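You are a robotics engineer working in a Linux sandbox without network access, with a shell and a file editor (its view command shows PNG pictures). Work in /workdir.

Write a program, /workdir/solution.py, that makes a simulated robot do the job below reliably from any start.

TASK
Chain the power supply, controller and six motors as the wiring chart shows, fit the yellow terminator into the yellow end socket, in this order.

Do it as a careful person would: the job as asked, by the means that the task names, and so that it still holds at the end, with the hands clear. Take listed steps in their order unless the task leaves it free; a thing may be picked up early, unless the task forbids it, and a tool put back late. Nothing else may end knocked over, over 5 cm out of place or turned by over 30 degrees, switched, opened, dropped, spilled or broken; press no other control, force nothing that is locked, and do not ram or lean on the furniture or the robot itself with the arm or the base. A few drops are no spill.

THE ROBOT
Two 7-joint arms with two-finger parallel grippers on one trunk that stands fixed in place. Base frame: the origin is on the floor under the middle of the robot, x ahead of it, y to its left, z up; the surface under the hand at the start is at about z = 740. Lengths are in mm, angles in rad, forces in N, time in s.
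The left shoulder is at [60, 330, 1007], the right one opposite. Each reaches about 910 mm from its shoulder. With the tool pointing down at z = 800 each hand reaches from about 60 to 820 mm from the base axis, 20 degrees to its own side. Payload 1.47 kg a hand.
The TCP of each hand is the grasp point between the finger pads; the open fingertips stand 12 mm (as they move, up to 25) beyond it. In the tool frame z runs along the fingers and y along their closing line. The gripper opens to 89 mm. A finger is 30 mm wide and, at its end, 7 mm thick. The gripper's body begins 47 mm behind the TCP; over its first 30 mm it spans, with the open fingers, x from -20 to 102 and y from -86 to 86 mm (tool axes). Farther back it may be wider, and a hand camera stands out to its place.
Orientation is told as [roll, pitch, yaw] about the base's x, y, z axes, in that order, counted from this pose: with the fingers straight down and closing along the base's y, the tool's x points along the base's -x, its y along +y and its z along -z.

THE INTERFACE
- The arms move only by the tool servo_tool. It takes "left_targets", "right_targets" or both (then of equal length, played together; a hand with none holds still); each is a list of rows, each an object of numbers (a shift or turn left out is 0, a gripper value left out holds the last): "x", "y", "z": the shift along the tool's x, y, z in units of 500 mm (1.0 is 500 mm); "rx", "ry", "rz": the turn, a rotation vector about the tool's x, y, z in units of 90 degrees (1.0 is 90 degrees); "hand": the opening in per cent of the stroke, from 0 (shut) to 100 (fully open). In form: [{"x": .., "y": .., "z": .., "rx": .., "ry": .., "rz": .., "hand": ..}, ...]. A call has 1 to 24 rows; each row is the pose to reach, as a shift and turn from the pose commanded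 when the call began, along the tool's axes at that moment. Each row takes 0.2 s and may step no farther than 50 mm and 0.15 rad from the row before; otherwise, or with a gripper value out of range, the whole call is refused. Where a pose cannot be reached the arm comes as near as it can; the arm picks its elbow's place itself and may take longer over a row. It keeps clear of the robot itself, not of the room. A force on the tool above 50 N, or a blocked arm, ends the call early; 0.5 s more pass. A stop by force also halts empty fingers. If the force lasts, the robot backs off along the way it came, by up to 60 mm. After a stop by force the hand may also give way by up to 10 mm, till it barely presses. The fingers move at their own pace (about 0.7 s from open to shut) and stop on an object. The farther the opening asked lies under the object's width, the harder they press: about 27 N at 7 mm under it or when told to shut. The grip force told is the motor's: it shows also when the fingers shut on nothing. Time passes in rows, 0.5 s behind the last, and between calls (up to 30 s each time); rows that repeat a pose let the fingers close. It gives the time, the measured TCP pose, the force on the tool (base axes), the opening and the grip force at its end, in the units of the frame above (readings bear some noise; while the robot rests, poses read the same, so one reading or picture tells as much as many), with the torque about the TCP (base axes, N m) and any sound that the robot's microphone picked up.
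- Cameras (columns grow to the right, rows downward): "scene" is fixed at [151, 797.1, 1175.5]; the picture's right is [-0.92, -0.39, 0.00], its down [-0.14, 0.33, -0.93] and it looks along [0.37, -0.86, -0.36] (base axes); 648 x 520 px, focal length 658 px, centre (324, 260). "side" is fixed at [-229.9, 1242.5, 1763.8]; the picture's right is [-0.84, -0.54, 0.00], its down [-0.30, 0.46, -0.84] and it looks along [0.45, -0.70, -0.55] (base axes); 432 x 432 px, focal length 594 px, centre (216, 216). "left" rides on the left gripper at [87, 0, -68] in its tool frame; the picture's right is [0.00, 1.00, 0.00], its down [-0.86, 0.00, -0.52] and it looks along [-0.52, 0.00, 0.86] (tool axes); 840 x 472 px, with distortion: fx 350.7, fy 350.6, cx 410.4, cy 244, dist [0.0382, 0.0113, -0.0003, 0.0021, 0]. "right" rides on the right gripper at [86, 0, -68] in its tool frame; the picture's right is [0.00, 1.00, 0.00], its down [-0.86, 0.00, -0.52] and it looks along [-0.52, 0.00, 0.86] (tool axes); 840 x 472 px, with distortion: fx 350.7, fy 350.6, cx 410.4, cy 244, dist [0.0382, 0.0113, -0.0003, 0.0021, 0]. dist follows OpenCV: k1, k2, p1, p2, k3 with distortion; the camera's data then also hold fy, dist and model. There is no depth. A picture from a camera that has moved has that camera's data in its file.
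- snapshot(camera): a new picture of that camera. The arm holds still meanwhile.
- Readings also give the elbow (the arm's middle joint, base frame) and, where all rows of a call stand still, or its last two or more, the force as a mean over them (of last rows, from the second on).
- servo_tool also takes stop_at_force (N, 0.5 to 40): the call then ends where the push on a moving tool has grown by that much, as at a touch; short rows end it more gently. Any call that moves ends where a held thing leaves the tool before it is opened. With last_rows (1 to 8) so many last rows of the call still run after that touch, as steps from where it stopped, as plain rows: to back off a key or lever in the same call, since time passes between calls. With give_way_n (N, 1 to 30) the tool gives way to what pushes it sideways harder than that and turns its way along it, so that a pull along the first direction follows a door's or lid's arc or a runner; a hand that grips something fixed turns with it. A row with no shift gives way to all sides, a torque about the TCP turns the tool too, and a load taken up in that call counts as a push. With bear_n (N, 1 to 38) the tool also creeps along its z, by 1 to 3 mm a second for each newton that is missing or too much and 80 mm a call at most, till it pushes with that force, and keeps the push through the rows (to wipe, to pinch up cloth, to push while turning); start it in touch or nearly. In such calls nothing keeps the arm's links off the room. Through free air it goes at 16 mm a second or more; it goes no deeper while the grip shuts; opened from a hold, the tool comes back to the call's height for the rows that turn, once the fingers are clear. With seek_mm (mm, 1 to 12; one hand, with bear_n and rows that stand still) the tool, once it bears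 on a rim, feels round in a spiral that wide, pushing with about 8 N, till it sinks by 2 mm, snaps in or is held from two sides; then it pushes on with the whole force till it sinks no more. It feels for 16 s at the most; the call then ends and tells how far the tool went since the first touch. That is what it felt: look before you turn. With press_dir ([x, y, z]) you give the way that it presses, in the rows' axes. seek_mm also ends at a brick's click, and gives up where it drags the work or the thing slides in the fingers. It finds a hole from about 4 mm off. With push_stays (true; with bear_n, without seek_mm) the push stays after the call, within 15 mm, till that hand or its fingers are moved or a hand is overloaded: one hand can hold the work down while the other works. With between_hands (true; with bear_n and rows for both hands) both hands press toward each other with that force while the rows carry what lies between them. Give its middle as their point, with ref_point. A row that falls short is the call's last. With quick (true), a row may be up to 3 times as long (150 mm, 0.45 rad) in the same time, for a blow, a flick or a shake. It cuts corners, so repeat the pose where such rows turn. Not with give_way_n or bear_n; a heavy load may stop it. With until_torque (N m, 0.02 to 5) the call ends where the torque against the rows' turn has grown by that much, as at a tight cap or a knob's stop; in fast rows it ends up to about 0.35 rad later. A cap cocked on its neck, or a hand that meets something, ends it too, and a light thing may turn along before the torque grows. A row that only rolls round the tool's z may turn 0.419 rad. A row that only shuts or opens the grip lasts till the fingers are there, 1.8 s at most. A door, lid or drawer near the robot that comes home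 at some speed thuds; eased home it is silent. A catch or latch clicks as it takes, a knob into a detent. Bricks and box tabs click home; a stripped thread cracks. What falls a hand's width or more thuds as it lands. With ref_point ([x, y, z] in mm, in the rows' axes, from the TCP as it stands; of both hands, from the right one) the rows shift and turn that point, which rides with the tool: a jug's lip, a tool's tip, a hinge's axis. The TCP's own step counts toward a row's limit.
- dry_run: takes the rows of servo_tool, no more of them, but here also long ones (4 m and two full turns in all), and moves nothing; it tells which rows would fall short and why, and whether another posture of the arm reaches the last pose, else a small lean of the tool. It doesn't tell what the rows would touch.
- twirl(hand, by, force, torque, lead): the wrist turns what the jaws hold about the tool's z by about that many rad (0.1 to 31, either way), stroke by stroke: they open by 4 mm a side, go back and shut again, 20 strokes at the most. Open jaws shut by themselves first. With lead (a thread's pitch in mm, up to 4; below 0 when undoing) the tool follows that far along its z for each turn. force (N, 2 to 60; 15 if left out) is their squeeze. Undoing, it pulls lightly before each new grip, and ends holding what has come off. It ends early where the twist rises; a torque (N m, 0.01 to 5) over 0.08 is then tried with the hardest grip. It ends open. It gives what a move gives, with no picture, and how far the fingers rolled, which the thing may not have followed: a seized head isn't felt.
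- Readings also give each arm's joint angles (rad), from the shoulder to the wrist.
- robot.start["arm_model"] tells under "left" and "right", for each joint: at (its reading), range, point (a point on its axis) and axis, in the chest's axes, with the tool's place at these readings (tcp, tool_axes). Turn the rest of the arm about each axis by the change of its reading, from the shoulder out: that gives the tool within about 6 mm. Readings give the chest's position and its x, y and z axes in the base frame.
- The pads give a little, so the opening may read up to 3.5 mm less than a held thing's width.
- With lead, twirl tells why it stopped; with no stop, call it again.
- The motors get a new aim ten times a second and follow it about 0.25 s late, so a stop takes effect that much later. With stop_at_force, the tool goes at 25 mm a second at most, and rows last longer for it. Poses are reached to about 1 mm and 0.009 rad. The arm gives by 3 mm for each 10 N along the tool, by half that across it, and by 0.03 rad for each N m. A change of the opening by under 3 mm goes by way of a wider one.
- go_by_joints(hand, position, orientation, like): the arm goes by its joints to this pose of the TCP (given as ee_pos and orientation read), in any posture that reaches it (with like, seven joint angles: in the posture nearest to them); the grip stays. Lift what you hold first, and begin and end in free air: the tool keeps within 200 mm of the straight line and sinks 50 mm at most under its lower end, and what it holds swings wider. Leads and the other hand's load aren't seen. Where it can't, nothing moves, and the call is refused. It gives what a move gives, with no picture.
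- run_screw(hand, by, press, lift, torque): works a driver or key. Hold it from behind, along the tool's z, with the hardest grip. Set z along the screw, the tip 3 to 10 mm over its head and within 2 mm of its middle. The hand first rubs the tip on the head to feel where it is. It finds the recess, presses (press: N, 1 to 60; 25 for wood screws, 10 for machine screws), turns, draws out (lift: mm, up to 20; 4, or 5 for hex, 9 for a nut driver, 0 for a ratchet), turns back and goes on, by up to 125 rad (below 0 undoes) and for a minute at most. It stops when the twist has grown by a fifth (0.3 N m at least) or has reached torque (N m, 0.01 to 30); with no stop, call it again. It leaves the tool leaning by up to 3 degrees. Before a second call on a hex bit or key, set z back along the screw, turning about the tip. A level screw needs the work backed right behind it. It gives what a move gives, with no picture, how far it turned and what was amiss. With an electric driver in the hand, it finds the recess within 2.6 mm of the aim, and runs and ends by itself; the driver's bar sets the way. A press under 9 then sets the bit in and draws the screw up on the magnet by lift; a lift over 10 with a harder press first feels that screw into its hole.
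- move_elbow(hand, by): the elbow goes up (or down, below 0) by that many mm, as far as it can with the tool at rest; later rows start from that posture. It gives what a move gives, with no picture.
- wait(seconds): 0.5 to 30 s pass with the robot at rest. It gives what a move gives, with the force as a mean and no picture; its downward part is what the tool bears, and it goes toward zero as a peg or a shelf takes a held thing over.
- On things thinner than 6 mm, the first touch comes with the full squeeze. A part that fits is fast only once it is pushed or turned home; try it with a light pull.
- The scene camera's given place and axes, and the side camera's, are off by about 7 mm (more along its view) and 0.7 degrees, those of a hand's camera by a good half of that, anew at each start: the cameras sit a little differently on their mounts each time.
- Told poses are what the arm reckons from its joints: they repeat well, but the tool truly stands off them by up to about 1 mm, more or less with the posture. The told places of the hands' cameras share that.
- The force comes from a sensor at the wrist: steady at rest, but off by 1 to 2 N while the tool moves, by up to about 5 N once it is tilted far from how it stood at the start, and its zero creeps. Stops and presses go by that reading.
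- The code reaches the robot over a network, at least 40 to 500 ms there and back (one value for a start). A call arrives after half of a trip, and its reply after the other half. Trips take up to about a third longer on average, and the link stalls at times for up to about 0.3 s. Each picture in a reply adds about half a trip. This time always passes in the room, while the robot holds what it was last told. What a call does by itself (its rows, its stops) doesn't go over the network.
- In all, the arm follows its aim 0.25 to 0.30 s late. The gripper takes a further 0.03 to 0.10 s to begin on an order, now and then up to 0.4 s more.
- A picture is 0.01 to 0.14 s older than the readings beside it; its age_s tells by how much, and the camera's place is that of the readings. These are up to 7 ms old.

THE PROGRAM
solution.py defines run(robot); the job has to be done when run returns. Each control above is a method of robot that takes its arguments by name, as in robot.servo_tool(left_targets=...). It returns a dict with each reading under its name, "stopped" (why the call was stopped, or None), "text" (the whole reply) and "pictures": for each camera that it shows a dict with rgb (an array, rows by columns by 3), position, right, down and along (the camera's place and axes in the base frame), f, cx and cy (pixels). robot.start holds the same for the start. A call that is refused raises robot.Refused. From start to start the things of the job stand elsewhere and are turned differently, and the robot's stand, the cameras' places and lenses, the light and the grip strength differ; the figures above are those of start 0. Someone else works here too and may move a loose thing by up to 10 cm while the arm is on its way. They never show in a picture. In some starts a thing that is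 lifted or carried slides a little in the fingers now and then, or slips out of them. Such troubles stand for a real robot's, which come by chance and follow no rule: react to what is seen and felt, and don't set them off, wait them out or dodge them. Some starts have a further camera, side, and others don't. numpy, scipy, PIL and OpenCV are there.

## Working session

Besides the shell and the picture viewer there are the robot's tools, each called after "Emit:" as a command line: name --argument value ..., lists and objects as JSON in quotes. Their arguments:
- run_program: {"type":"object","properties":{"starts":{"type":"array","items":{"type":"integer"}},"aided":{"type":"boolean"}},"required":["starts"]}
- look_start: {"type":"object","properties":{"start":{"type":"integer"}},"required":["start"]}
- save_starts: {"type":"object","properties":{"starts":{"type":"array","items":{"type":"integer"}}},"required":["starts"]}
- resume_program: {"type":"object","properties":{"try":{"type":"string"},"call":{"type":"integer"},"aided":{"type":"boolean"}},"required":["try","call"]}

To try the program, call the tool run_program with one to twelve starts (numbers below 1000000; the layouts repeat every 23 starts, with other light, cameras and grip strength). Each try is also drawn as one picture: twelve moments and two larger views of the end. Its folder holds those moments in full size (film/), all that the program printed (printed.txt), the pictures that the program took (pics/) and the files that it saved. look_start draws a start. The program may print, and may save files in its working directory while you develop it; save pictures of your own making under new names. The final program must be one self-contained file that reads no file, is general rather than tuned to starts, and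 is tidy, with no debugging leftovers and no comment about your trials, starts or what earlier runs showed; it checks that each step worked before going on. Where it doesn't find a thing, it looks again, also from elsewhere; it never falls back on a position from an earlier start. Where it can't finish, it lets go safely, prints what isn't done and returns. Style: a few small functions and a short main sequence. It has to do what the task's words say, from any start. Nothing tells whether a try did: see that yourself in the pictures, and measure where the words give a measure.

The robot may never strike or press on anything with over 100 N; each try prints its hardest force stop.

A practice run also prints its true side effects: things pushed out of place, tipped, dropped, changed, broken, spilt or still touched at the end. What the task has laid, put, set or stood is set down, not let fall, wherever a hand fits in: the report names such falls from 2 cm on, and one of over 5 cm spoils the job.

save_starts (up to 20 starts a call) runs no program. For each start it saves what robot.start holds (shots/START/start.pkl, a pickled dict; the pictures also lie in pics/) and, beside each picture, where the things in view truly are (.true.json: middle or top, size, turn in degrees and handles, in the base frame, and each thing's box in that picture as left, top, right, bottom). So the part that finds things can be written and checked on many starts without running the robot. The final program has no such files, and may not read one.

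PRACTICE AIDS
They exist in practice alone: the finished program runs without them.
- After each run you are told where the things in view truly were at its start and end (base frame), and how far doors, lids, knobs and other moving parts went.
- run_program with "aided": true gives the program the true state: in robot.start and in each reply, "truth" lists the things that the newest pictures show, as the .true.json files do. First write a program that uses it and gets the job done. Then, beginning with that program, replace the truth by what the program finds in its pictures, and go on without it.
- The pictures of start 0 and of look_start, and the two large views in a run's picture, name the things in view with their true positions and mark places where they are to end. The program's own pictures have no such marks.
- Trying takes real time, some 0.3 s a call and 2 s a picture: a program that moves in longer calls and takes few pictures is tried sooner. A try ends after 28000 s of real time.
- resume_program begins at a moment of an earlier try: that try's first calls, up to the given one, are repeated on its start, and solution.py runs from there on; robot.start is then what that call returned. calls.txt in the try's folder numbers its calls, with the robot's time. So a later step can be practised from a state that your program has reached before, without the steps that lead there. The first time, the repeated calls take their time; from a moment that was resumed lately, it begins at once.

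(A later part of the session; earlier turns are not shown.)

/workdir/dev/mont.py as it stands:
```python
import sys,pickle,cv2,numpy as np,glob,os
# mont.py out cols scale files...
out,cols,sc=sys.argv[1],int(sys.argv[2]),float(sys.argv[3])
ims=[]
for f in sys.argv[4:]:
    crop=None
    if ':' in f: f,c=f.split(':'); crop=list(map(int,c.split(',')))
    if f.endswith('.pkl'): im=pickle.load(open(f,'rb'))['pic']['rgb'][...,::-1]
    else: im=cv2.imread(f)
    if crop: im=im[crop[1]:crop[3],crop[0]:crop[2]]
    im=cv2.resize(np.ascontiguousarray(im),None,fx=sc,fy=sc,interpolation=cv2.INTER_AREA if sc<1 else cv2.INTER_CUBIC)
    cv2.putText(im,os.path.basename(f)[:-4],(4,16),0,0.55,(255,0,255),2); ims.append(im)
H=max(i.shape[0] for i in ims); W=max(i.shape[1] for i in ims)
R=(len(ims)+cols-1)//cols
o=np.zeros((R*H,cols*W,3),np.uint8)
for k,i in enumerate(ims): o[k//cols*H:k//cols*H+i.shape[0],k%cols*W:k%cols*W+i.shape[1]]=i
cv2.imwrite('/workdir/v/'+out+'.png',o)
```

Emit:
run_program --starts '[0,3,5,6,32,36,37,39,41,43,44,45]'

```text
start 0: the program ran to its end; ended at 748 s after 374 calls; force stops 0; side effects: none; picture: runs/028_start0/film.png
truly, at the start (base frame, mm): red lead middle [529.0, 323.0, 743.0]; red plug middle [417.0, 313.0, 746.0], turned -85.0 degrees; red plug middle [641.0, 333.0, 746.0], turned -85.0 degrees; blue lead middle [383.0, 193.0, 743.0]; blue plug middle [286.0, 248.0, 746.0], turned -120.0 degrees; blue plug middle [478.0, 134.0, 746.0], turned -124.0 degrees; blue lead middle [526.0, 259.0, 743.0]; blue plug middle [419.0, 225.0, 746.0], turned -73.0 degrees; blue plug middle [632.0, 291.0, 746.0], turned -73.0 degrees; blue lead middle [477.0, 160.0, 743.0]; blue plug middle [369.0, 179.0, 746.0],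 turned -110.0 degrees; blue plug middle [588.0, 164.0, 746.0], turned -82.0 degrees; blue lead middle [520.0, -308.0, 743.0]; blue plug middle [411.0, -285.0, 746.0], turned -100.0 degrees; blue plug middle [630.0, -329.0, 746.0], turned -97.0 degrees; blue lead middle [531.0, -311.0, 744.0]
truly, at the end (base frame, mm): red lead middle [529.0, 323.0, 743.0]; red plug middle [417.0, 313.0, 746.0], turned -85.0 degrees; red plug middle [641.0, 333.0, 746.0], turned -85.0 degrees; blue lead middle [383.0, 193.0, 743.0]; blue plug middle [286.0, 248.0, 746.0], turned -120.0 degrees; blue plug middle [478.0, 134.0, 746.0], turned -124.0 degrees; blue lead middle [526.0, 259.0, 743.0]; blue plug middle [419.0, 225.0, 746.0], turned -73.0 degrees; blue plug middle [632.0, 291.0, 746.0], turned -73.0 degrees; blue lead middle [477.0, 160.0, 743.0]; blue plug middle [369.0, 179.0, 746.0], turned -110.0 degrees; blue plug middle [588.0, 164.0, 746.0], turned -82.0 degrees; blue lead middle [520.0, -309.0, 743.0]; blue plug middle [411.0, -285.0, 746.0], turned -101.0 degrees; blue plug middle [629.0, -329.0, 746.0], turned -97.0 degrees; blue lead middle [441.0, -221.0, 837.0]
Setback in wire: the plug slipped out of the left hand
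Setback in wire: no plug was seen in 5 IN
Setback in terminate: the terminator lies the wrong way round
A ['4 OUT', '5 IN', '5 OUT', '6 IN', '6 OUT']

start 3: the program ran to its end; ended at 686 s after 346 calls; force stops 0; side effects: none; picture: runs/028_start3/film.png
truly, at the start (base frame, mm): red lead middle [482.0, 391.0, 743.0]; red plug middle [384.0, 336.0, 746.0], turned -61.0 degrees; red plug middle [580.0, 445.0, 746.0], turned -61.0 degrees; blue lead middle [611.0, 406.0, 743.0]; blue plug middle [504.0, 378.0, 746.0], turned -75.0 degrees; blue plug middle [719.0, 434.0, 746.0], turned -75.0 degrees; blue lead middle [592.0, 332.0, 743.0]; blue plug middle [481.0, 331.0, 746.0], turned -90.0 degrees; blue plug middle [704.0, 334.0, 746.0], turned -89.0 degrees; blue lead middle [460.0, 305.0, 744.0]; blue plug middle [353.0, 273.0, 746.0], turned -74.0 degrees; blue plug middle [565.0, 344.0, 746.0], turned -64.0 degrees; blue lead middle [505.0, -177.0, 743.0]; blue plug middle [394.0, -182.0, 746.0], turned -88.0 degrees; blue plug middle [617.0, -174.0, 746.0], turned -88.0 degrees; blue lead middle [554.0, -243.0, 743.0]
truly, at the end (base frame, mm): red lead middle [482.0, 391.0, 743.0]; red plug middle [384.0, 336.0, 746.0], turned -61.0 degrees; red plug middle [580.0, 445.0, 746.0], turned -61.0 degrees; blue lead middle [611.0, 406.0, 743.0]; blue plug middle [504.0, 378.0, 746.0], turned -75.0 degrees; blue plug middle [719.0, 434.0, 746.0], turned -75.0 degrees; blue lead middle [592.0, 332.0, 743.0]; blue plug middle [481.0, 331.0, 746.0], turned -90.0 degrees; blue plug middle [704.0, 334.0, 746.0], turned -89.0 degrees; blue lead middle [460.0, 305.0, 744.0]; blue plug middle [353.0, 273.0, 746.0], turned -74.0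 degrees; blue plug middle [565.0, 344.0, 746.0], turned -64.0 degrees; blue lead middle [455.0, -40.0, 847.0]; blue plug middle [447.0, -88.0, 794.0], turned 0.0 degrees; blue plug middle [447.0, -32.0, 794.0], turned 0.0 degrees; blue lead middle [558.0, -247.0, 743.0]
Setback in wire: no plug was seen in 3 OUT
Setback in terminate: the terminator lies the wrong way round
Setback in terminate: a move fell short
Setback in terminate: a move fell short
Setback in terminate: a move fell short
Setback in terminate: a move fell short
Setback in terminate: a move fell short
Setback in terminate: a move fell short
Setback in terminate: a move fell short
Setback in terminate: a move fell short
Setback in terminate: a move fell short
Setback in let_go: a move fell short
Setback in let_go: a move fell short
B ['3 OUT', '4 IN', '4 OUT', '5 IN']

start 5: the program ran to its end; ended at 980 s after 474 calls; force stops 0; side effects: none; picture: runs/028_start5/film.png
truly, at the start (base frame, mm): red lead middle [610.0, 415.0, 743.0]; red plug middle [498.0, 403.0, 746.0], turned -84.0 degrees; red plug middle [722.0, 425.0, 746.0], turned -84.0 degrees; blue lead middle [682.0, 347.0, 743.0]; blue plug middle [571.0, 339.0, 746.0], turned -86.0 degrees; blue plug middle [793.0, 355.0, 746.0], turned -86.0 degrees; blue lead middle [579.0, 264.0, 743.0]; blue plug middle [468.0, 278.0, 746.0], turned -97.0 degrees; blue plug middle [690.0, 249.0, 746.0], turned -97.0 degrees; blue lead middle [581.0, 186.0, 743.0]; blue plug middle [470.0, 171.0, 746.0], turned -82.0 degrees; blue plug middle [691.0, 201.0, 746.0], turned -82.0 degrees; blue lead middle [685.0, -294.0, 743.0]; blue plug middle [581.0, -256.0, 746.0], turned -110.0 degrees; blue plug middle [790.0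, -332.0, 746.0], turned -110.0 degrees; blue lead middle [550.0, -312.0, 743.0]
truly, at the end (base frame, mm): red lead middle [610.0, 415.0, 743.0]; red plug middle [498.0, 403.0, 746.0], turned -84.0 degrees; red plug middle [722.0, 425.0, 746.0], turned -84.0 degrees; blue lead middle [682.0, 347.0, 743.0]; blue plug middle [571.0, 339.0, 746.0], turned -86.0 degrees; blue plug middle [793.0, 355.0, 746.0], turned -86.0 degrees; blue lead middle [579.0, 264.0, 743.0]; blue plug middle [468.0, 278.0, 746.0], turned -97.0 degrees; blue plug middle [690.0, 249.0, 746.0], turned -97.0 degrees; blue lead middle [581.0, 186.0, 743.0]; blue plug middle [470.0, 171.0, 746.0], turned -82.0 degrees; blue plug middle [691.0, 201.0, 746.0], turned -82.0 degrees; blue lead middle [690.0, -293.0, 743.0]; blue plug middle [585.0, -254.0, 746.0], turned -110.0 degrees; blue plug middle [793.0, -333.0, 746.0], turned -112.0 degrees; blue lead middle [590.0, 8.0, 835.0]
Setback in wire: no plug was seen in 1 OUT
Setback in terminate: the terminator lies the wrong way round
Setback in terminate: a move was cut short: stopped in row 3 (right hand): the force on the tool changed by as much as was asked; the commanded pose now lies on the row's line, as far along as the tool got
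Setback in terminate: a move was cut short: stopped in row 3 (right hand): the force on the tool changed by as much as was asked; the commanded pose now lies on the row's line, as far along as the tool got
Setback in terminate: a move was cut short: stopped in row 3 (right hand): the force on the tool changed by as much as was asked; the commanded pose now lies on the row's line, as far along as the tool got
Setback in terminate: a move was cut short: stopped in row 3 (right hand): the force on the tool changed by as much as was asked; the commanded pose now lies on the row's line, as far along as the tool got
Setback in terminate: a move was cut short: stopped in row 3 (right hand): the force on the tool changed by as much as was asked; the commanded pose now lies on the row's line, as far along as the tool got
Setback in terminate: a move was cut short: stopped in row 3 (right hand): the force on the tool changed by as much as was asked; the commanded pose now lies on the row's line, as far along as the tool got
Setback in terminate: a move was cut short: stopped in row 3 (right hand): the force on the tool changed by as much as was asked; the commanded pose now lies on the row's line, as far along as the tool got
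Setback in terminate: a move was cut short: stopped in row 3 (right hand): the force on the tool changed by as much as was asked; the commanded pose now lies on the row's line, as far along as the tool got
Setback in terminate: a move was cut short: stopped in row 3 (right hand): the force on the tool changed by as much as was asked; the commanded pose now lies on the row's line, as far along as the tool got
C ['1 OUT', '2 IN', '2 OUT', '3 IN']

start 6: the program ran to its end; ended at 576 s after 261 calls; force stops 0; side effects: none; picture: runs/028_start6/film.png
truly, at the start (base frame, mm): red lead middle [500.0, 427.0, 743.0]; red plug middle [389.0, 409.0, 746.0], turned -81.0 degrees; red plug middle [611.0, 444.0, 746.0], turned -81.0 degrees; blue lead middle [625.0, 412.0, 743.0]; blue plug middle [516.0, 389.0, 746.0], turned -79.0 degrees; blue plug middle [734.0, 433.0, 746.0], turned -79.0 degrees; blue lead middle [614.0, 315.0, 743.0]; blue plug middle [517.0, 260.0, 746.0], turned -60.0 degrees; blue plug middle [716.0, 359.0, 746.0], turned -71.0 degrees; blue lead middle [532.0, 284.0, 743.0]; blue plug middle [432.0, 335.0, 746.0], turned -116.0 degrees; blue plug middle [630.0, 232.0, 746.0], turned -117.0 degrees; blue lead middle [680.0, -179.0, 743.0]; blue plug middle [573.0, -210.0, 746.0], turned -74.0 degrees; blue plug middle [787.0, -150.0, 746.0], turned -74.0 degrees; blue lead middle [572.0, -257.0, 744.0]
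truly, at the end (base frame, mm): red lead middle [544.0, 215.0, 824.0]; red plug middle [486.0, 215.0, 768.0], turned -172.0 degrees; red plug middle [587.0, 181.0, 793.0], turned -178.0 degrees; blue lead middle [625.0, 412.0, 743.0]; blue plug middle [516.0, 389.0, 746.0], turned -79.0 degrees; blue plug middle [734.0, 433.0, 746.0], turned -79.0 degrees; blue lead middle [614.0, 315.0, 743.0]; blue plug middle [517.0, 260.0, 746.0], turned -60.0 degrees; blue plug middle [716.0, 359.0, 746.0], turned -71.0 degrees; blue lead middle [532.0, 284.0, 743.0]; blue plug middle [432.0, 335.0, 746.0], turned -116.0 degrees; blue plug middle [630.0, 232.0, 746.0], turned -117.0 degrees; blue lead middle [689.0, -177.0, 743.0]; blue plug middle [582.0, -210.0, 746.0], turned -74.0 degrees; blue plug middle [796.0, -147.0, 746.0], turned -75.0 degrees; blue lead middle [492.0, 123.0, 855.0]
D ['1 IN', '24V OUT', '6 OUT', 'CTRL IN', 'CTRL OUT']

start 32: the program ran to its end; ended at 1360 s after 580 calls; force stops 0; side effects: none; picture: runs/028_start32/film.png
truly, at the start (base frame, mm): red lead middle [563.0, 338.0, 743.0]; red plug middle [451.0, 324.0, 746.0], turned -83.0 degrees; red plug middle [674.0, 352.0, 746.0], turned -83.0 degrees; blue lead middle [507.0, 296.0, 743.0]; blue plug middle [398.0, 270.0, 746.0], turned -77.0 degrees; blue plug middle [615.0, 321.0, 746.0], turned -77.0 degrees; blue lead middle [533.0, 217.0, 743.0]; blue plug middle [426.0, 188.0, 746.0], turned -75.0 degrees; blue plug middle [641.0, 246.0, 746.0], turned -75.0 degrees; blue lead middle [441.0, 142.0, 743.0]; blue plug middle [330.0, 135.0, 746.0], turned -86.0 degrees; blue plug middle [552.0, 149.0, 746.0], turned -86.0 degrees; blue lead middle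 [404.0, -269.0, 743.0]; blue plug middle [296.0, -246.0, 746.0], turned -111.0 degrees; blue plug middle [515.0, -278.0, 746.0], turned -94.0 degrees; blue lead middle [530.0, -333.0, 743.0]
truly, at the end (base frame, mm): red lead middle [447.0, 101.0, 833.0]; red plug middle [396.0, 82.0, 793.0], turned -179.0 degrees; red plug middle [487.0, 81.0, 793.0], turned -179.0 degrees; blue lead middle [451.0, -100.0, 843.0]; blue plug middle [397.0, -98.0, 794.0], turned -180.0 degrees; blue plug middle [487.0, -132.0, 794.0], turned 180.0 degrees; blue lead middle [403.0, -157.0, 854.0]; blue plug middle [397.0, -132.0, 794.0], turned -180.0 degrees; blue plug middle [397.0, -188.0, 794.0], turned -179.0 degrees; blue lead middle [444.0, -185.0, 830.0]; blue plug middle [487.0, -188.0, 794.0], turned 1.0 degrees; blue plug middle [397.0, -222.0, 794.0], turned 1.0 degrees; blue lead middle [392.0, 24.0, 855.0]; blue plug middle [397.0, -7.0, 794.0], turned 0.0 degrees; blue plug middle [397.0, 48.0, 793.0], turned 1.0 degrees; blue lead middle [499.0, -86.0, 835.0]
Done: all plugs are in.

start 36: the program ran to its end; ended at 1196 s after 567 calls; force stops 0; side effects: none; picture: runs/028_start36/film.png
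truly, at the start (base frame, mm): red lead middle [596.0, 429.0, 743.0]; red plug middle [483.0, 437.0, 746.0], turned -94.0 degrees; red plug middle [708.0, 420.0, 746.0], turned -94.0 degrees; blue lead middle [653.0, 338.0, 743.0]; blue plug middle [542.0, 335.0, 746.0], turned -89.0 degrees; blue plug middle [765.0, 340.0, 746.0], turned -89.0 degrees; blue lead middle [574.0, 357.0, 743.0]; blue plug middle [463.0, 345.0, 746.0], turned -84.0 degrees; blue plug middle [685.0, 367.0, 746.0], turned -84.0 degrees; blue lead middle [487.0, 253.0, 743.0]; blue plug middle [375.0, 255.0, 746.0], turned -91.0 degrees; blue plug middle [598.0, 250.0, 746.0], turned -91.0 degrees; blue lead middle [626.0, -204.0, 743.0]; blue plug middle [519.0, -171.0, 746.0], turned -107.0 degrees; blue plug middle [732.0, -236.0, 746.0], turned -107.0 degrees; blue lead middle [660.0, -273.0, 743.0]
truly, at the end (base frame, mm): red lead middle [548.0, 201.0, 835.0]; red plug middle [496.0, 182.0, 793.0], turned -179.0 degrees; red plug middle [587.0, 181.0, 793.0], turned -178.0 degrees; blue lead middle [503.0, -54.0, 855.0]; blue plug middle [497.0, -32.0, 794.0], turned 180.0 degrees; blue plug middle [497.0, -87.0, 794.0], turned -180.0 degrees; blue lead middle [549.0, 1.0, 844.0]; blue plug middle [497.0, 2.0, 794.0], turned -178.0 degrees; blue plug middle [587.0, -32.0, 794.0], turned -179.0 degrees; blue lead middle [542.0, -84.0, 829.0]; blue plug middle [497.0, -122.0, 794.0], turned -179.0 degrees; blue plug middle [587.0, -88.0, 794.0], turned -178.0 degrees; blue lead middle [598.0, 14.0, 836.0]; blue plug middle [587.0, 58.0, 794.0], turned 0.0 degrees; blue plug middle [587.0, 2.0, 794.0], turned 2.0 degrees; blue lead middle [540.0, 61.0, 842.0]
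Done: all plugs are in.

start 37: the program did not end by itself; ended at 355 s after 179 calls; force stops 0; side effects: the physics blew up; bus lead4 is still touched; bus lead5 is still touched; picture: runs/028_start37/film.png
truly, at the start (base frame, mm): red lead middle [400.0, 393.0, 743.0]; red plug middle [288.0, 400.0, 746.0], turned -93.0 degrees; red plug middle [513.0, 386.0, 746.0], turned -93.0 degrees; blue lead middle [447.0, 316.0, 743.0]; blue plug middle [336.0, 302.0, 746.0], turned -83.0 degrees; blue plug middle [557.0, 331.0, 746.0], turned -83.0 degrees; blue lead middle [545.0, 236.0, 743.0]; blue plug middle [434.0, 242.0, 746.0], turned -94.0 degrees; blue plug middle [657.0, 228.0, 746.0], turned -94.0 degrees; blue lead middle [399.0, 206.0, 743.0]; blue plug middle [288.0, 197.0, 746.0], turned -86.0 degrees; blue plug middle [510.0, 214.0, 746.0], turned -86.0 degrees; blue lead middle [386.0, -267.0, 743.0]; blue plug middle [275.0, -272.0, 746.0], turned -87.0 degrees; blue plug middle [498.0, -262.0, 746.0], turned -87.0 degrees; blue lead middle [560.0, -310.0, 743.0]

start 39: the program ran to its end; ended at 1210 s after 573 calls; force stops 0; side effects: none; picture: runs/028_start39/film.png
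truly, at the start (base frame, mm): red lead middle [416.0, 338.0, 743.0]; red plug middle [305.0, 322.0, 746.0], turned -82.0 degrees; red plug middle [528.0, 353.0, 746.0], turned -82.0 degrees; blue lead middle [541.0, 292.0, 743.0]; blue plug middle [430.0, 306.0, 746.0], turned -97.0 degrees; blue plug middle [652.0, 277.0, 746.0], turned -97.0 degrees; blue lead middle [410.0, 210.0, 743.0]; blue plug middle [315.0, 153.0, 746.0], turned -59.0 degrees; blue plug middle [506.0, 268.0, 746.0], turned -59.0 degrees; blue lead middle [491.0, 200.0, 743.0]; blue plug middle [385.0, 233.0, 746.0], turned -108.0 degrees; blue plug middle [597.0, 167.0, 746.0], turned -107.0 degrees; blue lead middle [405.0, -232.0, 743.0]; blue plug middle [294.0, -239.0, 746.0], turned -87.0 degrees; blue plug middle [517.0, -227.0, 746.0], turned -87.0 degrees; blue lead middle [534.0, -323.0, 743.0]
truly, at the end (base frame, mm): red lead middle [448.0, 150.0, 834.0]; red plug middle [396.0, 132.0, 793.0], turned -180.0 degrees; red plug middle [487.0, 131.0, 793.0], turned -179.0 degrees; blue lead middle [452.0, -48.0, 841.0]; blue plug middle [397.0, -48.0, 794.0], turned -179.0 degrees; blue plug middle [487.0, -82.0, 794.0], turned 180.0 degrees; blue lead middle [443.0, -134.0, 830.0]; blue plug middle [487.0, -138.0, 794.0], turned 2.0 degrees; blue plug middle [397.0, -172.0, 794.0], turned 1.0 degrees; blue lead middle [403.0, -106.0, 855.0]; blue plug middle [397.0, -82.0, 794.0], turned -179.0 degrees; blue plug middle [397.0, -138.0, 794.0], turned -178.0 degrees; blue lead middle [498.0, -33.0, 836.0]; blue plug middle [487.0, 9.0, 794.0], turned 1.0 degrees; blue plug middle [487.0, -48.0, 794.0], turned 0.0 degrees; blue lead middle [441.0, 10.0, 841.0]
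Done: all plugs are in.

start 41: the program ran to its end; ended at 1361 s after 675 calls; force stops 0; side effects: none; picture: runs/028_start41/film.png
truly, at the start (base frame, mm): red lead middle [430.0, 411.0, 743.0]; red plug middle [318.0, 402.0, 746.0], turned -86.0 degrees; red plug middle [542.0, 419.0, 746.0], turned -86.0 degrees; blue lead middle [387.0, 333.0, 743.0]; blue plug middle [277.0, 314.0, 746.0], turned -81.0 degrees; blue plug middle [497.0, 350.0, 746.0], turned -82.0 degrees; blue lead middle [503.0, 314.0, 743.0]; blue plug middle [391.0, 305.0, 746.0], turned -82.0 degrees; blue plug middle [614.0, 310.0, 746.0], turned -95.0 degrees; blue lead middle [400.0, 270.0, 743.0]; blue plug middle [289.0, 266.0, 746.0], turned -88.0 degrees; blue plug middle [512.0, 273.0, 746.0], turned -88.0 degrees; blue lead middle [446.0, -169.0, 743.0]; blue plug middle [335.0, -162.0, 746.0], turned -94.0 degrees; blue plug middle [558.0, -177.0, 746.0], turned -94.0 degrees; blue lead middle [471.0, -266.0, 743.0]
truly, at the end (base frame, mm): red lead middle [448.0, 200.0, 834.0]; red plug middle [396.0, 182.0, 793.0], turned -179.0 degrees; red plug middle [487.0, 181.0, 793.0], turned -179.0 degrees; blue lead middle [402.0, -59.0, 855.0]; blue plug middle [397.0, -32.0, 794.0], turned 180.0 degrees; blue plug middle [397.0, -88.0, 794.0], turned 180.0 degrees; blue lead middle [449.0, 1.0, 842.0]; blue plug middle [396.0, 2.0, 794.0], turned -179.0 degrees; blue plug middle [487.0, -32.0, 794.0], turned -180.0 degrees; blue lead middle [444.0, -85.0, 830.0]; blue plug middle [487.0, -88.0, 794.0], turned 2.0 degrees; blue plug middle [397.0, -122.0, 794.0], turned 1.0 degrees; blue lead middle [390.0, 129.0, 853.0]; blue plug middle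 [397.0, 92.0, 794.0], turned 1.0 degrees; blue plug middle [397.0, 148.0, 794.0], turned 0.0 degrees; blue lead middle [440.0, 58.0, 841.0]
Setback in wire: the plug slipped out of the left hand
Setback in wire: the plug slipped out of the left hand
Setback in wire: the plug slipped out of the left hand
Done: all plugs are in.

start 43: the program ran to its end; ended at 1235 s after 572 calls; force stops 0; side effects: none; picture: runs/028_start43/film.png
truly, at the start (base frame, mm): red lead middle [535.0, 466.0, 743.0]; red plug middle [428.0, 500.0, 746.0], turned -108.0 degrees; red plug middle [642.0, 431.0, 746.0], turned -108.0 degrees; blue lead middle [623.0, 391.0, 743.0]; blue plug middle [516.0, 362.0, 746.0], turned -75.0 degrees; blue plug middle [731.0, 419.0, 746.0], turned -75.0 degrees; blue lead middle [544.0, 341.0, 743.0]; blue plug middle [433.0, 336.0, 746.0], turned -87.0 degrees; blue plug middle [656.0, 346.0, 746.0], turned -87.0 degrees; blue lead middle [452.0, 281.0, 743.0]; blue plug middle [341.0, 286.0, 746.0], turned -93.0 degrees; blue plug middle [563.0, 275.0, 746.0], turned -93.0 degrees; blue lead middle [569.0, -209.0, 743.0]; blue plug middle [457.0, -204.0, 746.0], turned -93.0 degrees; blue plug middle [680.0, -218.0, 746.0], turned -95.0 degrees; blue lead middle [590.0, -284.0, 743.0]
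truly, at the end (base frame, mm): red lead middle [497.0, 202.0, 833.0]; red plug middle [446.0, 182.0, 793.0], turned -179.0 degrees; red plug middle [537.0, 181.0, 793.0], turned 179.0 degrees; blue lead middle [453.0, -56.0, 854.0]; blue plug middle [447.0, -32.0, 794.0], turned -180.0 degrees; blue plug middle [447.0, -88.0, 794.0], turned -179.0 degrees; blue lead middle [502.0, 0.0, 843.0]; blue plug middle [447.0, 2.0, 794.0], turned -180.0 degrees; blue plug middle [537.0, -32.0, 794.0], turned -178.0 degrees; blue lead middle [493.0, -84.0, 829.0]; blue plug middle [447.0, -122.0, 794.0], turned 180.0 degrees; blue plug middle [537.0, -88.0, 793.0], turned -178.0 degrees; blue lead middle [491.0, 62.0, 841.0]; blue plug middle [537.0, 93.0, 794.0], turned 1.0 degrees; blue plug middle [447.0, 58.0, 794.0], turned 0.0 degrees; blue lead middle [549.0, 13.0, 834.0]
Done: all plugs are in.

start 44: the program ran to its end; ended at 1184 s after 570 calls; force stops 0; side effects: none; picture: runs/028_start44/film.png
truly, at the start (base frame, mm): red lead middle [493.0, 459.0, 743.0]; red plug middle [388.0, 419.0, 746.0], turned -69.0 degrees; red plug middle [598.0, 499.0, 746.0], turned -69.0 degrees; blue lead middle [538.0, 382.0, 743.0]; blue plug middle [427.0, 381.0, 746.0], turned -90.0 degrees; blue plug middle [650.0, 382.0, 746.0], turned -90.0 degrees; blue lead middle [560.0, 332.0, 743.0]; blue plug middle [449.0, 324.0, 746.0], turned -86.0 degrees; blue plug middle [671.0, 339.0, 746.0], turned -86.0 degrees; blue lead middle [586.0, 250.0, 743.0]; blue plug middle [475.0, 250.0, 746.0], turned -91.0 degrees; blue plug middle [698.0, 248.0, 746.0], turned -91.0 degrees; blue lead middle [650.0, -236.0, 743.0]; blue plug middle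 [552.0, -181.0, 746.0], turned -120.0 degrees; blue plug middle [746.0, -292.0, 746.0], turned -120.0 degrees; blue lead middle [682.0, -190.0, 744.0]
truly, at the end (base frame, mm): red lead middle [547.0, 200.0, 836.0]; red plug middle [496.0, 182.0, 793.0], turned -180.0 degrees; red plug middle [587.0, 181.0, 793.0], turned 180.0 degrees; blue lead middle [552.0, 0.0, 842.0]; blue plug middle [497.0, 2.0, 794.0], turned -179.0 degrees; blue plug middle [587.0, -32.0, 794.0], turned -179.0 degrees; blue lead middle [502.0, -57.0, 855.0]; blue plug middle [497.0, -32.0, 794.0], turned -179.0 degrees; blue plug middle [497.0, -88.0, 794.0], turned 180.0 degrees; blue lead middle [543.0, -85.0, 830.0]; blue plug middle [587.0, -88.0, 794.0], turned 0.0 degrees; blue plug middle [497.0, -122.0, 794.0], turned 1.0 degrees; blue lead middle [541.0, 61.0, 841.0]; blue plug middle [587.0, 93.0, 794.0], turned 0.0 degrees; blue plug middle [497.0, 58.0, 794.0], turned 0.0 degrees; blue lead middle [599.0, 14.0, 834.0]
Done: all plugs are in.

start 45: the program ran to its end; ended at 1099 s after 576 calls; force stops 0; side effects: none; picture: runs/028_start45/film.png
truly, at the start (base frame, mm): red lead middle [515.0, 329.0, 744.0]; red plug middle [419.0, 389.0, 746.0], turned -123.0 degrees; red plug middle [610.0, 269.0, 746.0], turned -123.0 degrees; blue lead middle [423.0, 366.0, 743.0]; blue plug middle [312.0, 360.0, 746.0], turned -87.0 degrees; blue plug middle [535.0, 371.0, 746.0], turned -87.0 degrees; blue lead middle [483.0, 264.0, 743.0]; blue plug middle [383.0, 313.0, 746.0], turned -116.0 degrees; blue plug middle [583.0, 215.0, 746.0], turned -116.0 degrees; blue lead middle [577.0, 297.0, 743.0]; blue plug middle [465.0, 289.0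, 746.0], turned -86.0 degrees; blue plug middle [688.0, 305.0, 746.0], turned -86.0 degrees; blue lead middle [410.0, -203.0, 743.0]; blue plug middle [299.0, -186.0, 746.0], turned -99.0 degrees; blue plug middle [520.0, -221.0, 746.0], turned -99.0 degrees; blue lead middle [525.0, -280.0, 743.0]
truly, at the end (base frame, mm): red lead middle [449.0, 201.0, 831.0]; red plug middle [396.0, 182.0, 793.0], turned -178.0 degrees; red plug middle [487.0, 181.0, 793.0], turned -178.0 degrees; blue lead middle [451.0, -1.0, 843.0]; blue plug middle [397.0, 2.0, 794.0], turned -179.0 degrees; blue plug middle [487.0, -32.0, 794.0], turned -180.0 degrees; blue lead middle [403.0, -58.0, 855.0]; blue plug middle [397.0, -32.0, 794.0], turned -178.0 degrees; blue plug middle [397.0, -88.0, 794.0], turned 180.0 degrees; blue lead middle [442.0, -84.0, 829.0]; blue plug middle [397.0, -122.0, 794.0], turned -179.0 degrees; blue plug middle [487.0, -88.0, 794.0], turned -180.0 degrees; blue lead middle [392.0, 122.0, 855.0]; blue plug middle [397.0, 93.0, 794.0], turned 0.0 degrees; blue plug middle [397.0, 148.0, 794.0], turned 1.0 degrees; blue lead middle [500.0, 14.0, 834.0]
Done: all plugs are in.
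```

```bash
cd /workdir; tail -22 runs/028_start37/log.txt | cut -c1-170; ls runs/028_start37/*.pkl | tail -3; ls runs/028_start37/film | tail -2; grep '^board' runs/028_start37/log.txt
```

```text
  #163 t330 move_ l (352,98,910) w19.2 F0 q 0.6 -0.5 0.2 2.8 -0.8 0.5 -1.6  
  #164 t333 servo l (353,229,1000) w19.2 F0 q 0.8 -0.6 -0.4 2.5 -0.2 1.3 -2.6  
  #165 t334 move_ l (353,229,1000) w19.2 F0 q 0.7 -0.6 -0.3 2.5 -0.2 1.3 -2.6  
  #166 t337 go_by l (400,400,1080) w19.2 F0 q -0.1 -0.4 -0.1 2.1 -0.0 1.4 -0.2  
  #168 t341 servo r (387,12,1075) w88.8 F0 q 0.2 -0.2 0.7 2.0 -0.1 1.2 0.8  
   pic 033r
  #170 t343 servo r (448,-59,1075) w88.8 F0 q 0.1 -0.2 0.5 2.0 -0.0 1.1 0.6  
   pic 034r
>> connect 2 IN #171
>> pick_up blue #171
  #172 t347 servo l (400,400,1080) w88.8 F0 q -0.1 -0.4 -0.1 2.1 -0.0 1.4 -0.2 r (399,-342,1075) w88.8 F1 q -0.0 -0.7 -0.0 2.4 -0.0 1.2 -0.0  
   pic 035r
   awk 0.7 [-213.6 -404.3  -39. ]
   awk 0.1 [ -39.8 -448.3  -39. ]
   awk 0.5 [  11.  -393.5  -39. ]
  #174 t349 servo r (448,-316,970) w88.8 F0 q 0.0 -0.3 0.0 2.3 0.0 1.1 -0.0  
  #175 t351 servo r (428,-319,836) w50.0 F0 q 0.0 -0.1 0.0 2.6 0.0 0.7 -0.0  
   pic 036r
close moved [-1.2  0.   0.4] blue at [ 447.4 -316.7  746.1] yaw -87 tilt 90 match 84
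  #177 t353 servo r (447,-316,788) w28.1 F0 q 0.0 0.1 0.0 2.5 -0.0 0.5 -0.0  
  #178 t354 servo r (448,-316,771) w28.1 F0 q 0.0 0.1 0.0 2.5 -0.0 0.5 -0.0  
  #179 t355 servo r (-1860,-662,1524) w53.2 F2703 q 0.0 0.0 0.0 0.8 -0.0 0.1 -0.0 stopped in row 1: the simulation cannot go on; the commanded pose is n ['heard: snap, sn
runs/028_start37/hang015l.pkl
runs/028_start37/hang025l.pkl
runs/028_start37/hang029r.pkl
10_291s.png
11_337s.png
board [487.4 131.7 785. ] 0.13 [0.7 4.  2.3] [ 2.3  3.5 -4.4]
```

```bash
cd /workdir; sed -n '/wrong way/,$p' runs/028_start3/log.txt | head -32 | cut -c1-230; echo; sed -n '/wrong way/,$p' runs/028_start5/log.txt | head -42 | cut -c1-170
```

```text
SETBACK the terminator lies the wrong way round
PRINT Setback in terminate: the terminator lies the wrong way round
>> withdraw #275
  #276 t571 servo r (488,-249,835) w50.2 F1 q 0.4 0.6 -0.3 1.7 -2.9 -0.9 1.6  
  #277 t572 servo r (488,-250,890) w50.2 F1 q 0.6 0.5 -0.6 1.7 -2.8 -1.1 1.5  
  #278 t574 servo r (488,-248,941) w50.2 F0 q 0.6 0.5 -0.6 1.6 -2.9 -1.2 1.5  
  #279 t576 servo r (488,-379,1000) w50.2 F1 q 0.4 0.4 -0.7 1.5 -2.9 -1.3 1.2  
REFUSED go_by_joints was refused: it found no way there; nothing moved
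  #279 t576 go_by r (488,-379,1000) w50.2 F1 q 0.4 0.4 -0.7 1.5 -2.9 -1.3 1.2  
  #280 t580 servo r (400,-400,1080) w50.2 F0 q 0.8 0.1 -1.1 1.6 -3.0 -1.4 2.8  
  #281 t581 servo l (400,400,1080) w88.8 F1 q -0.0 -0.4 -0.1 2.1 -0.1 1.4 -0.1  
>> terminate 6 OUT #281
>> take_terminator #281
>> pick_up yellow #281
  #282 t583 servo l (400,400,1080) w88.8 F1 q -0.0 -0.4 -0.1 2.1 -0.1 1.4 -0.2 r (447,-292,1075) w88.8 F0 q 1.6 0.2 -1.7 1.7 -2.9 -1.2 3.0  
   pic 049r
   awk 0.6 [ -53.2 -407.9  -39.1]
  #284 t588 servo r (484,-226,970) w88.8 F1 q 0.9 0.6 -1.0 1.5 -2.7 -1.3 1.5  
  #285 t589 move_ r (485,-226,970) w88.8 F0 q 0.8 0.5 -0.8 1.5 -2.8 -1.3 1.6  
  #286 t591 servo r (482,-247,835) w50.2 F1 q 0.7 0.6 -0.7 1.8 -2.7 -1.0 1.4  
   pic 050r
close moved [ 0.1 -3.2  0.4] yellow at [ 484.1 -229.3  745.9] yaw -4 tilt 91 match 67
  #288 t593 servo r (484,-229,789) w28.1 F0 q 0.7 0.7 -0.6 1.8 -2.6 -0.9 1.4  
  #289 t594 servo r (484,-229,770) w28.1 F2 q 0.6 0.7 -0.6 1.8 -2.6 -0.8 1.4  
  #290 t595 servo r (484,-229,770) w15.8 F1 q 0.6 0.7 -0.6 1.8 -2.6 -0.8 1.4  
  #291 t597 servo r (484,-230,810) w15.8 F1 q 0.7 0.7 -0.7 1.7 -2.6 -0.9 1.4  
  #292 t601 servo r (486,-230,803) w15.8 F1 q 0.9 0.8 -1.0 1.8 -2.3 -1.0 2.7  
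  #293 t602 move_ r (486,-229,803) w15.8 F1 q 0.6 0.7 -0.6 1.7 -2.7 -0.9 3.0  
  #294 t605 servo r (485,-230,800) w15.8 F0 q 1.1 1.6 -1.7 1.9 -1.6 -1.7 3.1  ['(row 10: joint 6, 7 at its end (1 is at the shoulder); short by 2.0 mm and 0.157 rad)']
  #295 t606 move_ r (485,-230,800) w15.8 F0 q 1.1 1.5 -1.7 1.9 -1.6 -1.6 3.1  
SETBACK a move fell short
PRINT Setback in terminate: a move fell short

SETBACK the terminator lies the wrong way round
PRINT Setback in terminate: the terminator lies the wrong way round
>> withdraw #287
  #288 t633 servo r (587,-299,836) w49.9 F1 q 0.4 1.0 -0.7 1.1 -2.5 -1.2 1.3  
  #289 t635 servo r (587,-299,891) w49.9 F1 q 0.4 0.9 -0.8 1.1 -2.5 -1.3 1.3  
  #290 t636 servo r (587,-299,941) w49.9 F1 q 0.4 0.9 -0.8 0.9 -2.5 -1.5 1.3  
  #291 t639 servo r (585,-403,988) w49.9 F1 q -0.1 1.0 -0.2 0.5 -3.0 -1.6 1.4  ['(row 6: joint 5, 6 at its end (1 is at the shoulder); short by 20.0 mm and 0.0 rad)']
  #292 t644 go_by r (400,-399,1080) w49.9 F1 q -0.0 -0.5 -0.1 2.1 -0.1 1.4 -0.1  
  #293 t645 servo l (400,400,1080) w88.8 F0 q -0.1 -0.4 -0.1 2.1 -0.0 1.4 -0.2  
>> terminate 6 OUT #293
>> take_terminator #293
>> pick_up yellow #293
  #294 t647 servo l (400,400,1080) w88.8 F1 q -0.1 -0.4 -0.1 2.1 -0.0 1.4 -0.1 r (547,-342,1075) w88.8 F1 q 0.0 -0.2 -0.0 2.0 0.0 1.1 -0.0  
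   pic 052r
   awk 1.3 [ -46.9 -414.4  -39.1]
  #296 t651 servo r (590,-283,971) w88.8 F1 q 0.1 0.2 0.0 1.8 -0.0 1.1 -0.7  
  #297 t653 servo r (575,-296,835) w49.9 F1 q 0.1 0.3 0.0 2.0 -0.0 0.8 -0.7  
   pic 053r
close moved [-1.2 -3.  -0.1] yellow at [ 588.9 -286.1  745.8] yaw -47 tilt 90 match 80
  #299 t656 servo r (589,-286,788) w28.0 F1 q 0.1 0.5 0.0 2.0 -0.0 0.7 -0.7  
  #300 t657 servo r (589,-286,777) w28.0 F1 q 0.1 0.5 0.0 2.0 0.0 0.7 -0.7 stopped in row 3 (right hand): the force on the tool changed by as muc 
SETBACK a move was cut short: stopped in row 3 (right hand): the force on the tool changed by as much as was asked; the commanded pose now lies on the row's line, as far 
PRINT Setback in terminate: a move was cut short: stopped in row 3 (right hand): the force on the tool changed by as much as was asked; the commanded pose now lies on the
>> withdraw #300
  #301 t658 servo r (590,-286,777) w28.0 F1 q 0.1 0.5 0.0 2.0 -0.0 0.7 -0.7  
  #302 t660 servo r (589,-286,832) w28.0 F1 q 0.1 0.4 0.0 2.0 -0.0 0.8 -0.7  
  #303 t662 servo r (590,-286,882) w28.0 F1 q 0.1 0.3 0.0 1.9 -0.0 0.9 -0.7  
  #304 t664 servo r (589,-417,999) w28.0 F1 q -0.1 0.2 -0.1 1.7 0.0 1.2 -0.9  
  #305 t666 go_by r (400,-400,1080) w28.0 F1 q -0.1 -0.4 -0.1 2.1 -0.0 1.4 -0.2  
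  #306 t667 servo l (400,400,1080) w88.8 F1 q -0.1 -0.4 -0.1 2.1 -0.0 1.4 -0.1  
>> terminate 6 OUT #306
>> take_terminator #306
>> pick_up yellow #306
  #307 t670 servo l (400,400,1080) w88.8 F0 q -0.1 -0.4 -0.1 2.1 -0.0 1.4 -0.1 r (547,-343,1075) w88.8 F1 q -0.0 -0.2 -0.0 2.0 0.0 1.1 -0.0  
   pic 054r
   awk 3.3 [ -46.5 -414.2  -39.1]
  #309 t674 servo l (400,400,1080) w88.8 F1 q -0.1 -0.4 -0.1 2.1 -0.0 1.4 -0.2 r (466,-20,1075) w88.8 F1 q 0.3 -0.1 0.5 1.9 -0.2 1.1 0.8  
   pic 055r
   awk inf [   7.8 -313.1  -33.9]
  #311 t679 servo l (400,400,1080) w88.8 F0 q -0.1 -0.4 -0.1 2.1 -0.0 1.4 -0.2 r (698,-342,1073) w88.8 F1 q -0.1 0.4 0.1 1.4 -0.0 1.2 -0.0  
   pic 056r
   awk 3.3 [ -48.6 -414.7  -39.2]
```

```bash
cd /workdir; python3 dev/mont.py a 3 1.6 runs/028_start37/036r.pkl:230,100,590,340 runs/028_start37/035r.pkl:230,40,590,280 runs/028_start5/053r.pkl:230,100,590,340 runs/028_start3/050r.pkl:230,100,590,340 $(grep -A14 "FAULT stand" runs/028_start5/log.txt >/dev/null; echo runs/028_start5/050r.pkl:230,100,590,340) $(sed -n '/FAULT pop/,$p' runs/028_start6/log.txt | grep -o 'pic ...r' | head -1 | sed 's#pic \(.*\)#runs/028_start6/\1.pkl:200,40,560,280#'); sed -n '/FAULT stand/,/wrong way/p' runs/028_start5/log.txt | tail -28 | cut -c1-190
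```

```text
  #267 t589 servo r (596,-359,773) w30.1 F1 q -0.0 0.6 -0.2 1.9 0.7 0.9 0.9  
  #268 t591 servo r (596,-382,823) w30.1 F1 q -0.0 0.5 -0.3 1.8 0.6 1.1 0.9  
  #269 t592 servo r (597,-382,872) w30.1 F1 q -0.0 0.4 -0.3 1.8 0.6 1.1 1.0  
  #270 t595 servo r (596,-512,1000) w30.1 F1 q 0.0 0.3 -0.4 1.5 0.1 1.3 1.2  
  #271 t597 go_by r (399,-400,1080) w30.1 F1 q -0.1 -0.5 -0.1 2.1 -0.0 1.4 -0.2  
>> terminate 6 OUT #271
>> take_terminator #271
>> pick_up yellow #271
  #272 t600 servo l (400,400,1080) w88.8 F1 q -0.1 -0.4 -0.1 2.1 -0.0 1.4 -0.2 r (548,-343,1075) w88.8 F1 q 0.0 -0.2 -0.0 2.0 0.0 1.1 -0.0  
   pic 049r
   awk 0.1 [ -41.3 -471.3  -34. ]
  #274 t605 servo r (595,-340,975) w88.8 F1 q 0.0 0.2 -0.0 1.8 -0.0 1.2 1.5  
  #275 t607 servo r (596,-319,841) w49.9 F1 q 0.0 0.4 -0.0 1.9 0.0 0.8 1.6  
   pic 050r
close moved [ 1.  1. -0.] yellow at [ 596.7 -338.4  751. ] yaw 0 tilt 179 match 95
  #277 t609 servo r (596,-340,794) w28.0 F1 q 0.0 0.5 -0.0 2.0 0.0 0.7 1.5  
  #278 t610 servo r (596,-337,776) w28.0 F1 q 0.0 0.5 -0.0 2.0 0.0 0.7 1.5  
  #279 t612 servo r (597,-338,776) w16.0 F1 q 0.0 0.5 -0.0 2.0 0.0 0.7 1.5  
  #280 t613 servo r (597,-338,816) w16.0 F1 q 0.0 0.4 -0.0 2.0 0.0 0.8 1.5  
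  #281 t618 servo r (592,-314,803) w16.0 F1 q 0.3 0.4 -0.4 2.4 -1.0 -0.2 1.0  
  #282 t623 servo r (586,-291,792) w16.0 F1 q -0.2 1.4 -0.2 0.8 -1.9 -1.6 0.8  
  #283 t624 servo r (587,-291,771) w16.0 F7 q -0.3 1.6 -0.2 0.6 -1.9 -1.7 0.9  
  #284 t626 servo r (587,-292,771) w40.0 F1 q -0.3 1.6 -0.2 0.6 -1.9 -1.7 0.8  
  #285 t627 servo r (588,-290,827) w40.0 F1 q -0.3 1.3 -0.2 0.9 -2.0 -1.6 0.8  
  #286 t631 servo r (587,-299,836) w49.9 F1 q 0.4 1.0 -0.7 1.1 -2.5 -1.2 1.3  
   pic 051r
close moved [ -3.7 -26.6  -0.3] yellow at [ 590.6 -287.1  745.7] yaw -44 tilt 90 match 82
SETBACK the terminator lies the wrong way round
```

View /workdir/v/a.png

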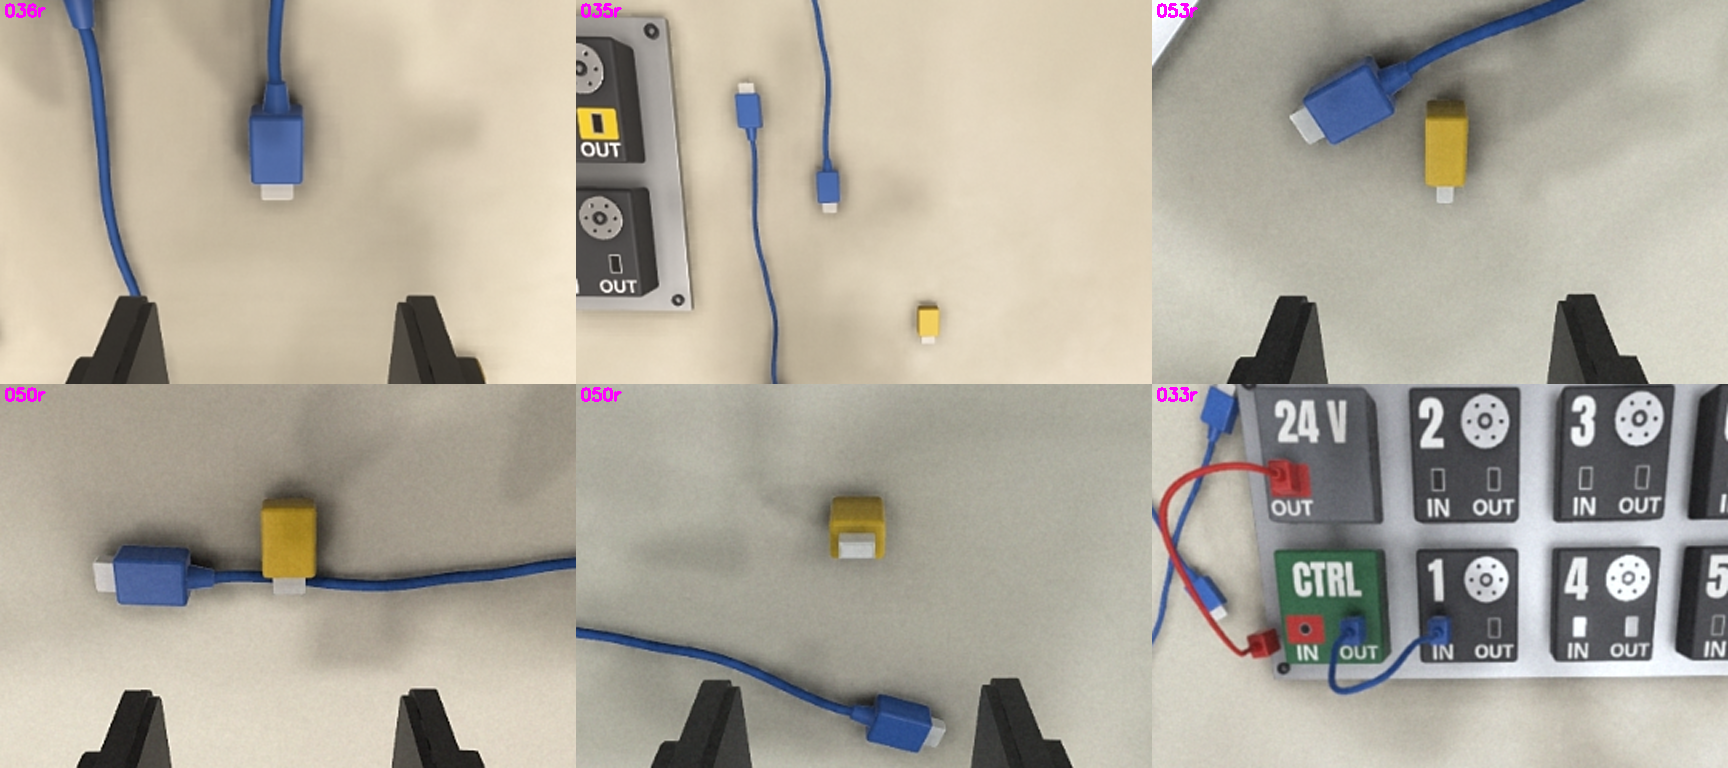

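```bash
cd /workdir; grep -l "cannot go on" runs/*/log.txt runs/*/printed.txt 2>/dev/null; grep -h "cannot go on" -B3 runs/*/log.txt | cut -c1-330 | head -30; tail -3 runs/028_start37/calls.txt; cat runs/028_start37/printed.txt | tail -3; for d in runs/*_start17 runs/*_start19 runs/*_start5 runs/*_start4; do echo $d $(tail -1 $d/printed.txt 2>/dev/null | cut -c1-100); done | grep -i "error\|trace" 
```

```text
runs/028_start37/log.txt
close moved [-1.2  0.   0.4] blue at [ 447.4 -316.7  746.1] yaw -87 tilt 90 match 84
  #177 t353 servo r (447,-316,788) w28.1 F0 q 0.0 0.1 0.0 2.5 -0.0 0.5 -0.0  
  #178 t354 servo r (448,-316,771) w28.1 F0 q 0.0 0.1 0.0 2.5 -0.0 0.5 -0.0  
  #179 t355 servo r (-1860,-662,1524) w53.2 F2703 q 0.0 0.0 0.0 0.8 -0.0 0.1 -0.0 stopped in row 1: the simulation cannot go on; the commanded pose is n ['heard: snap, snap, snap, snap']
177 352.8 s servo_tool
178 354.2 s servo_tool
179 354.9 s servo_tool
```

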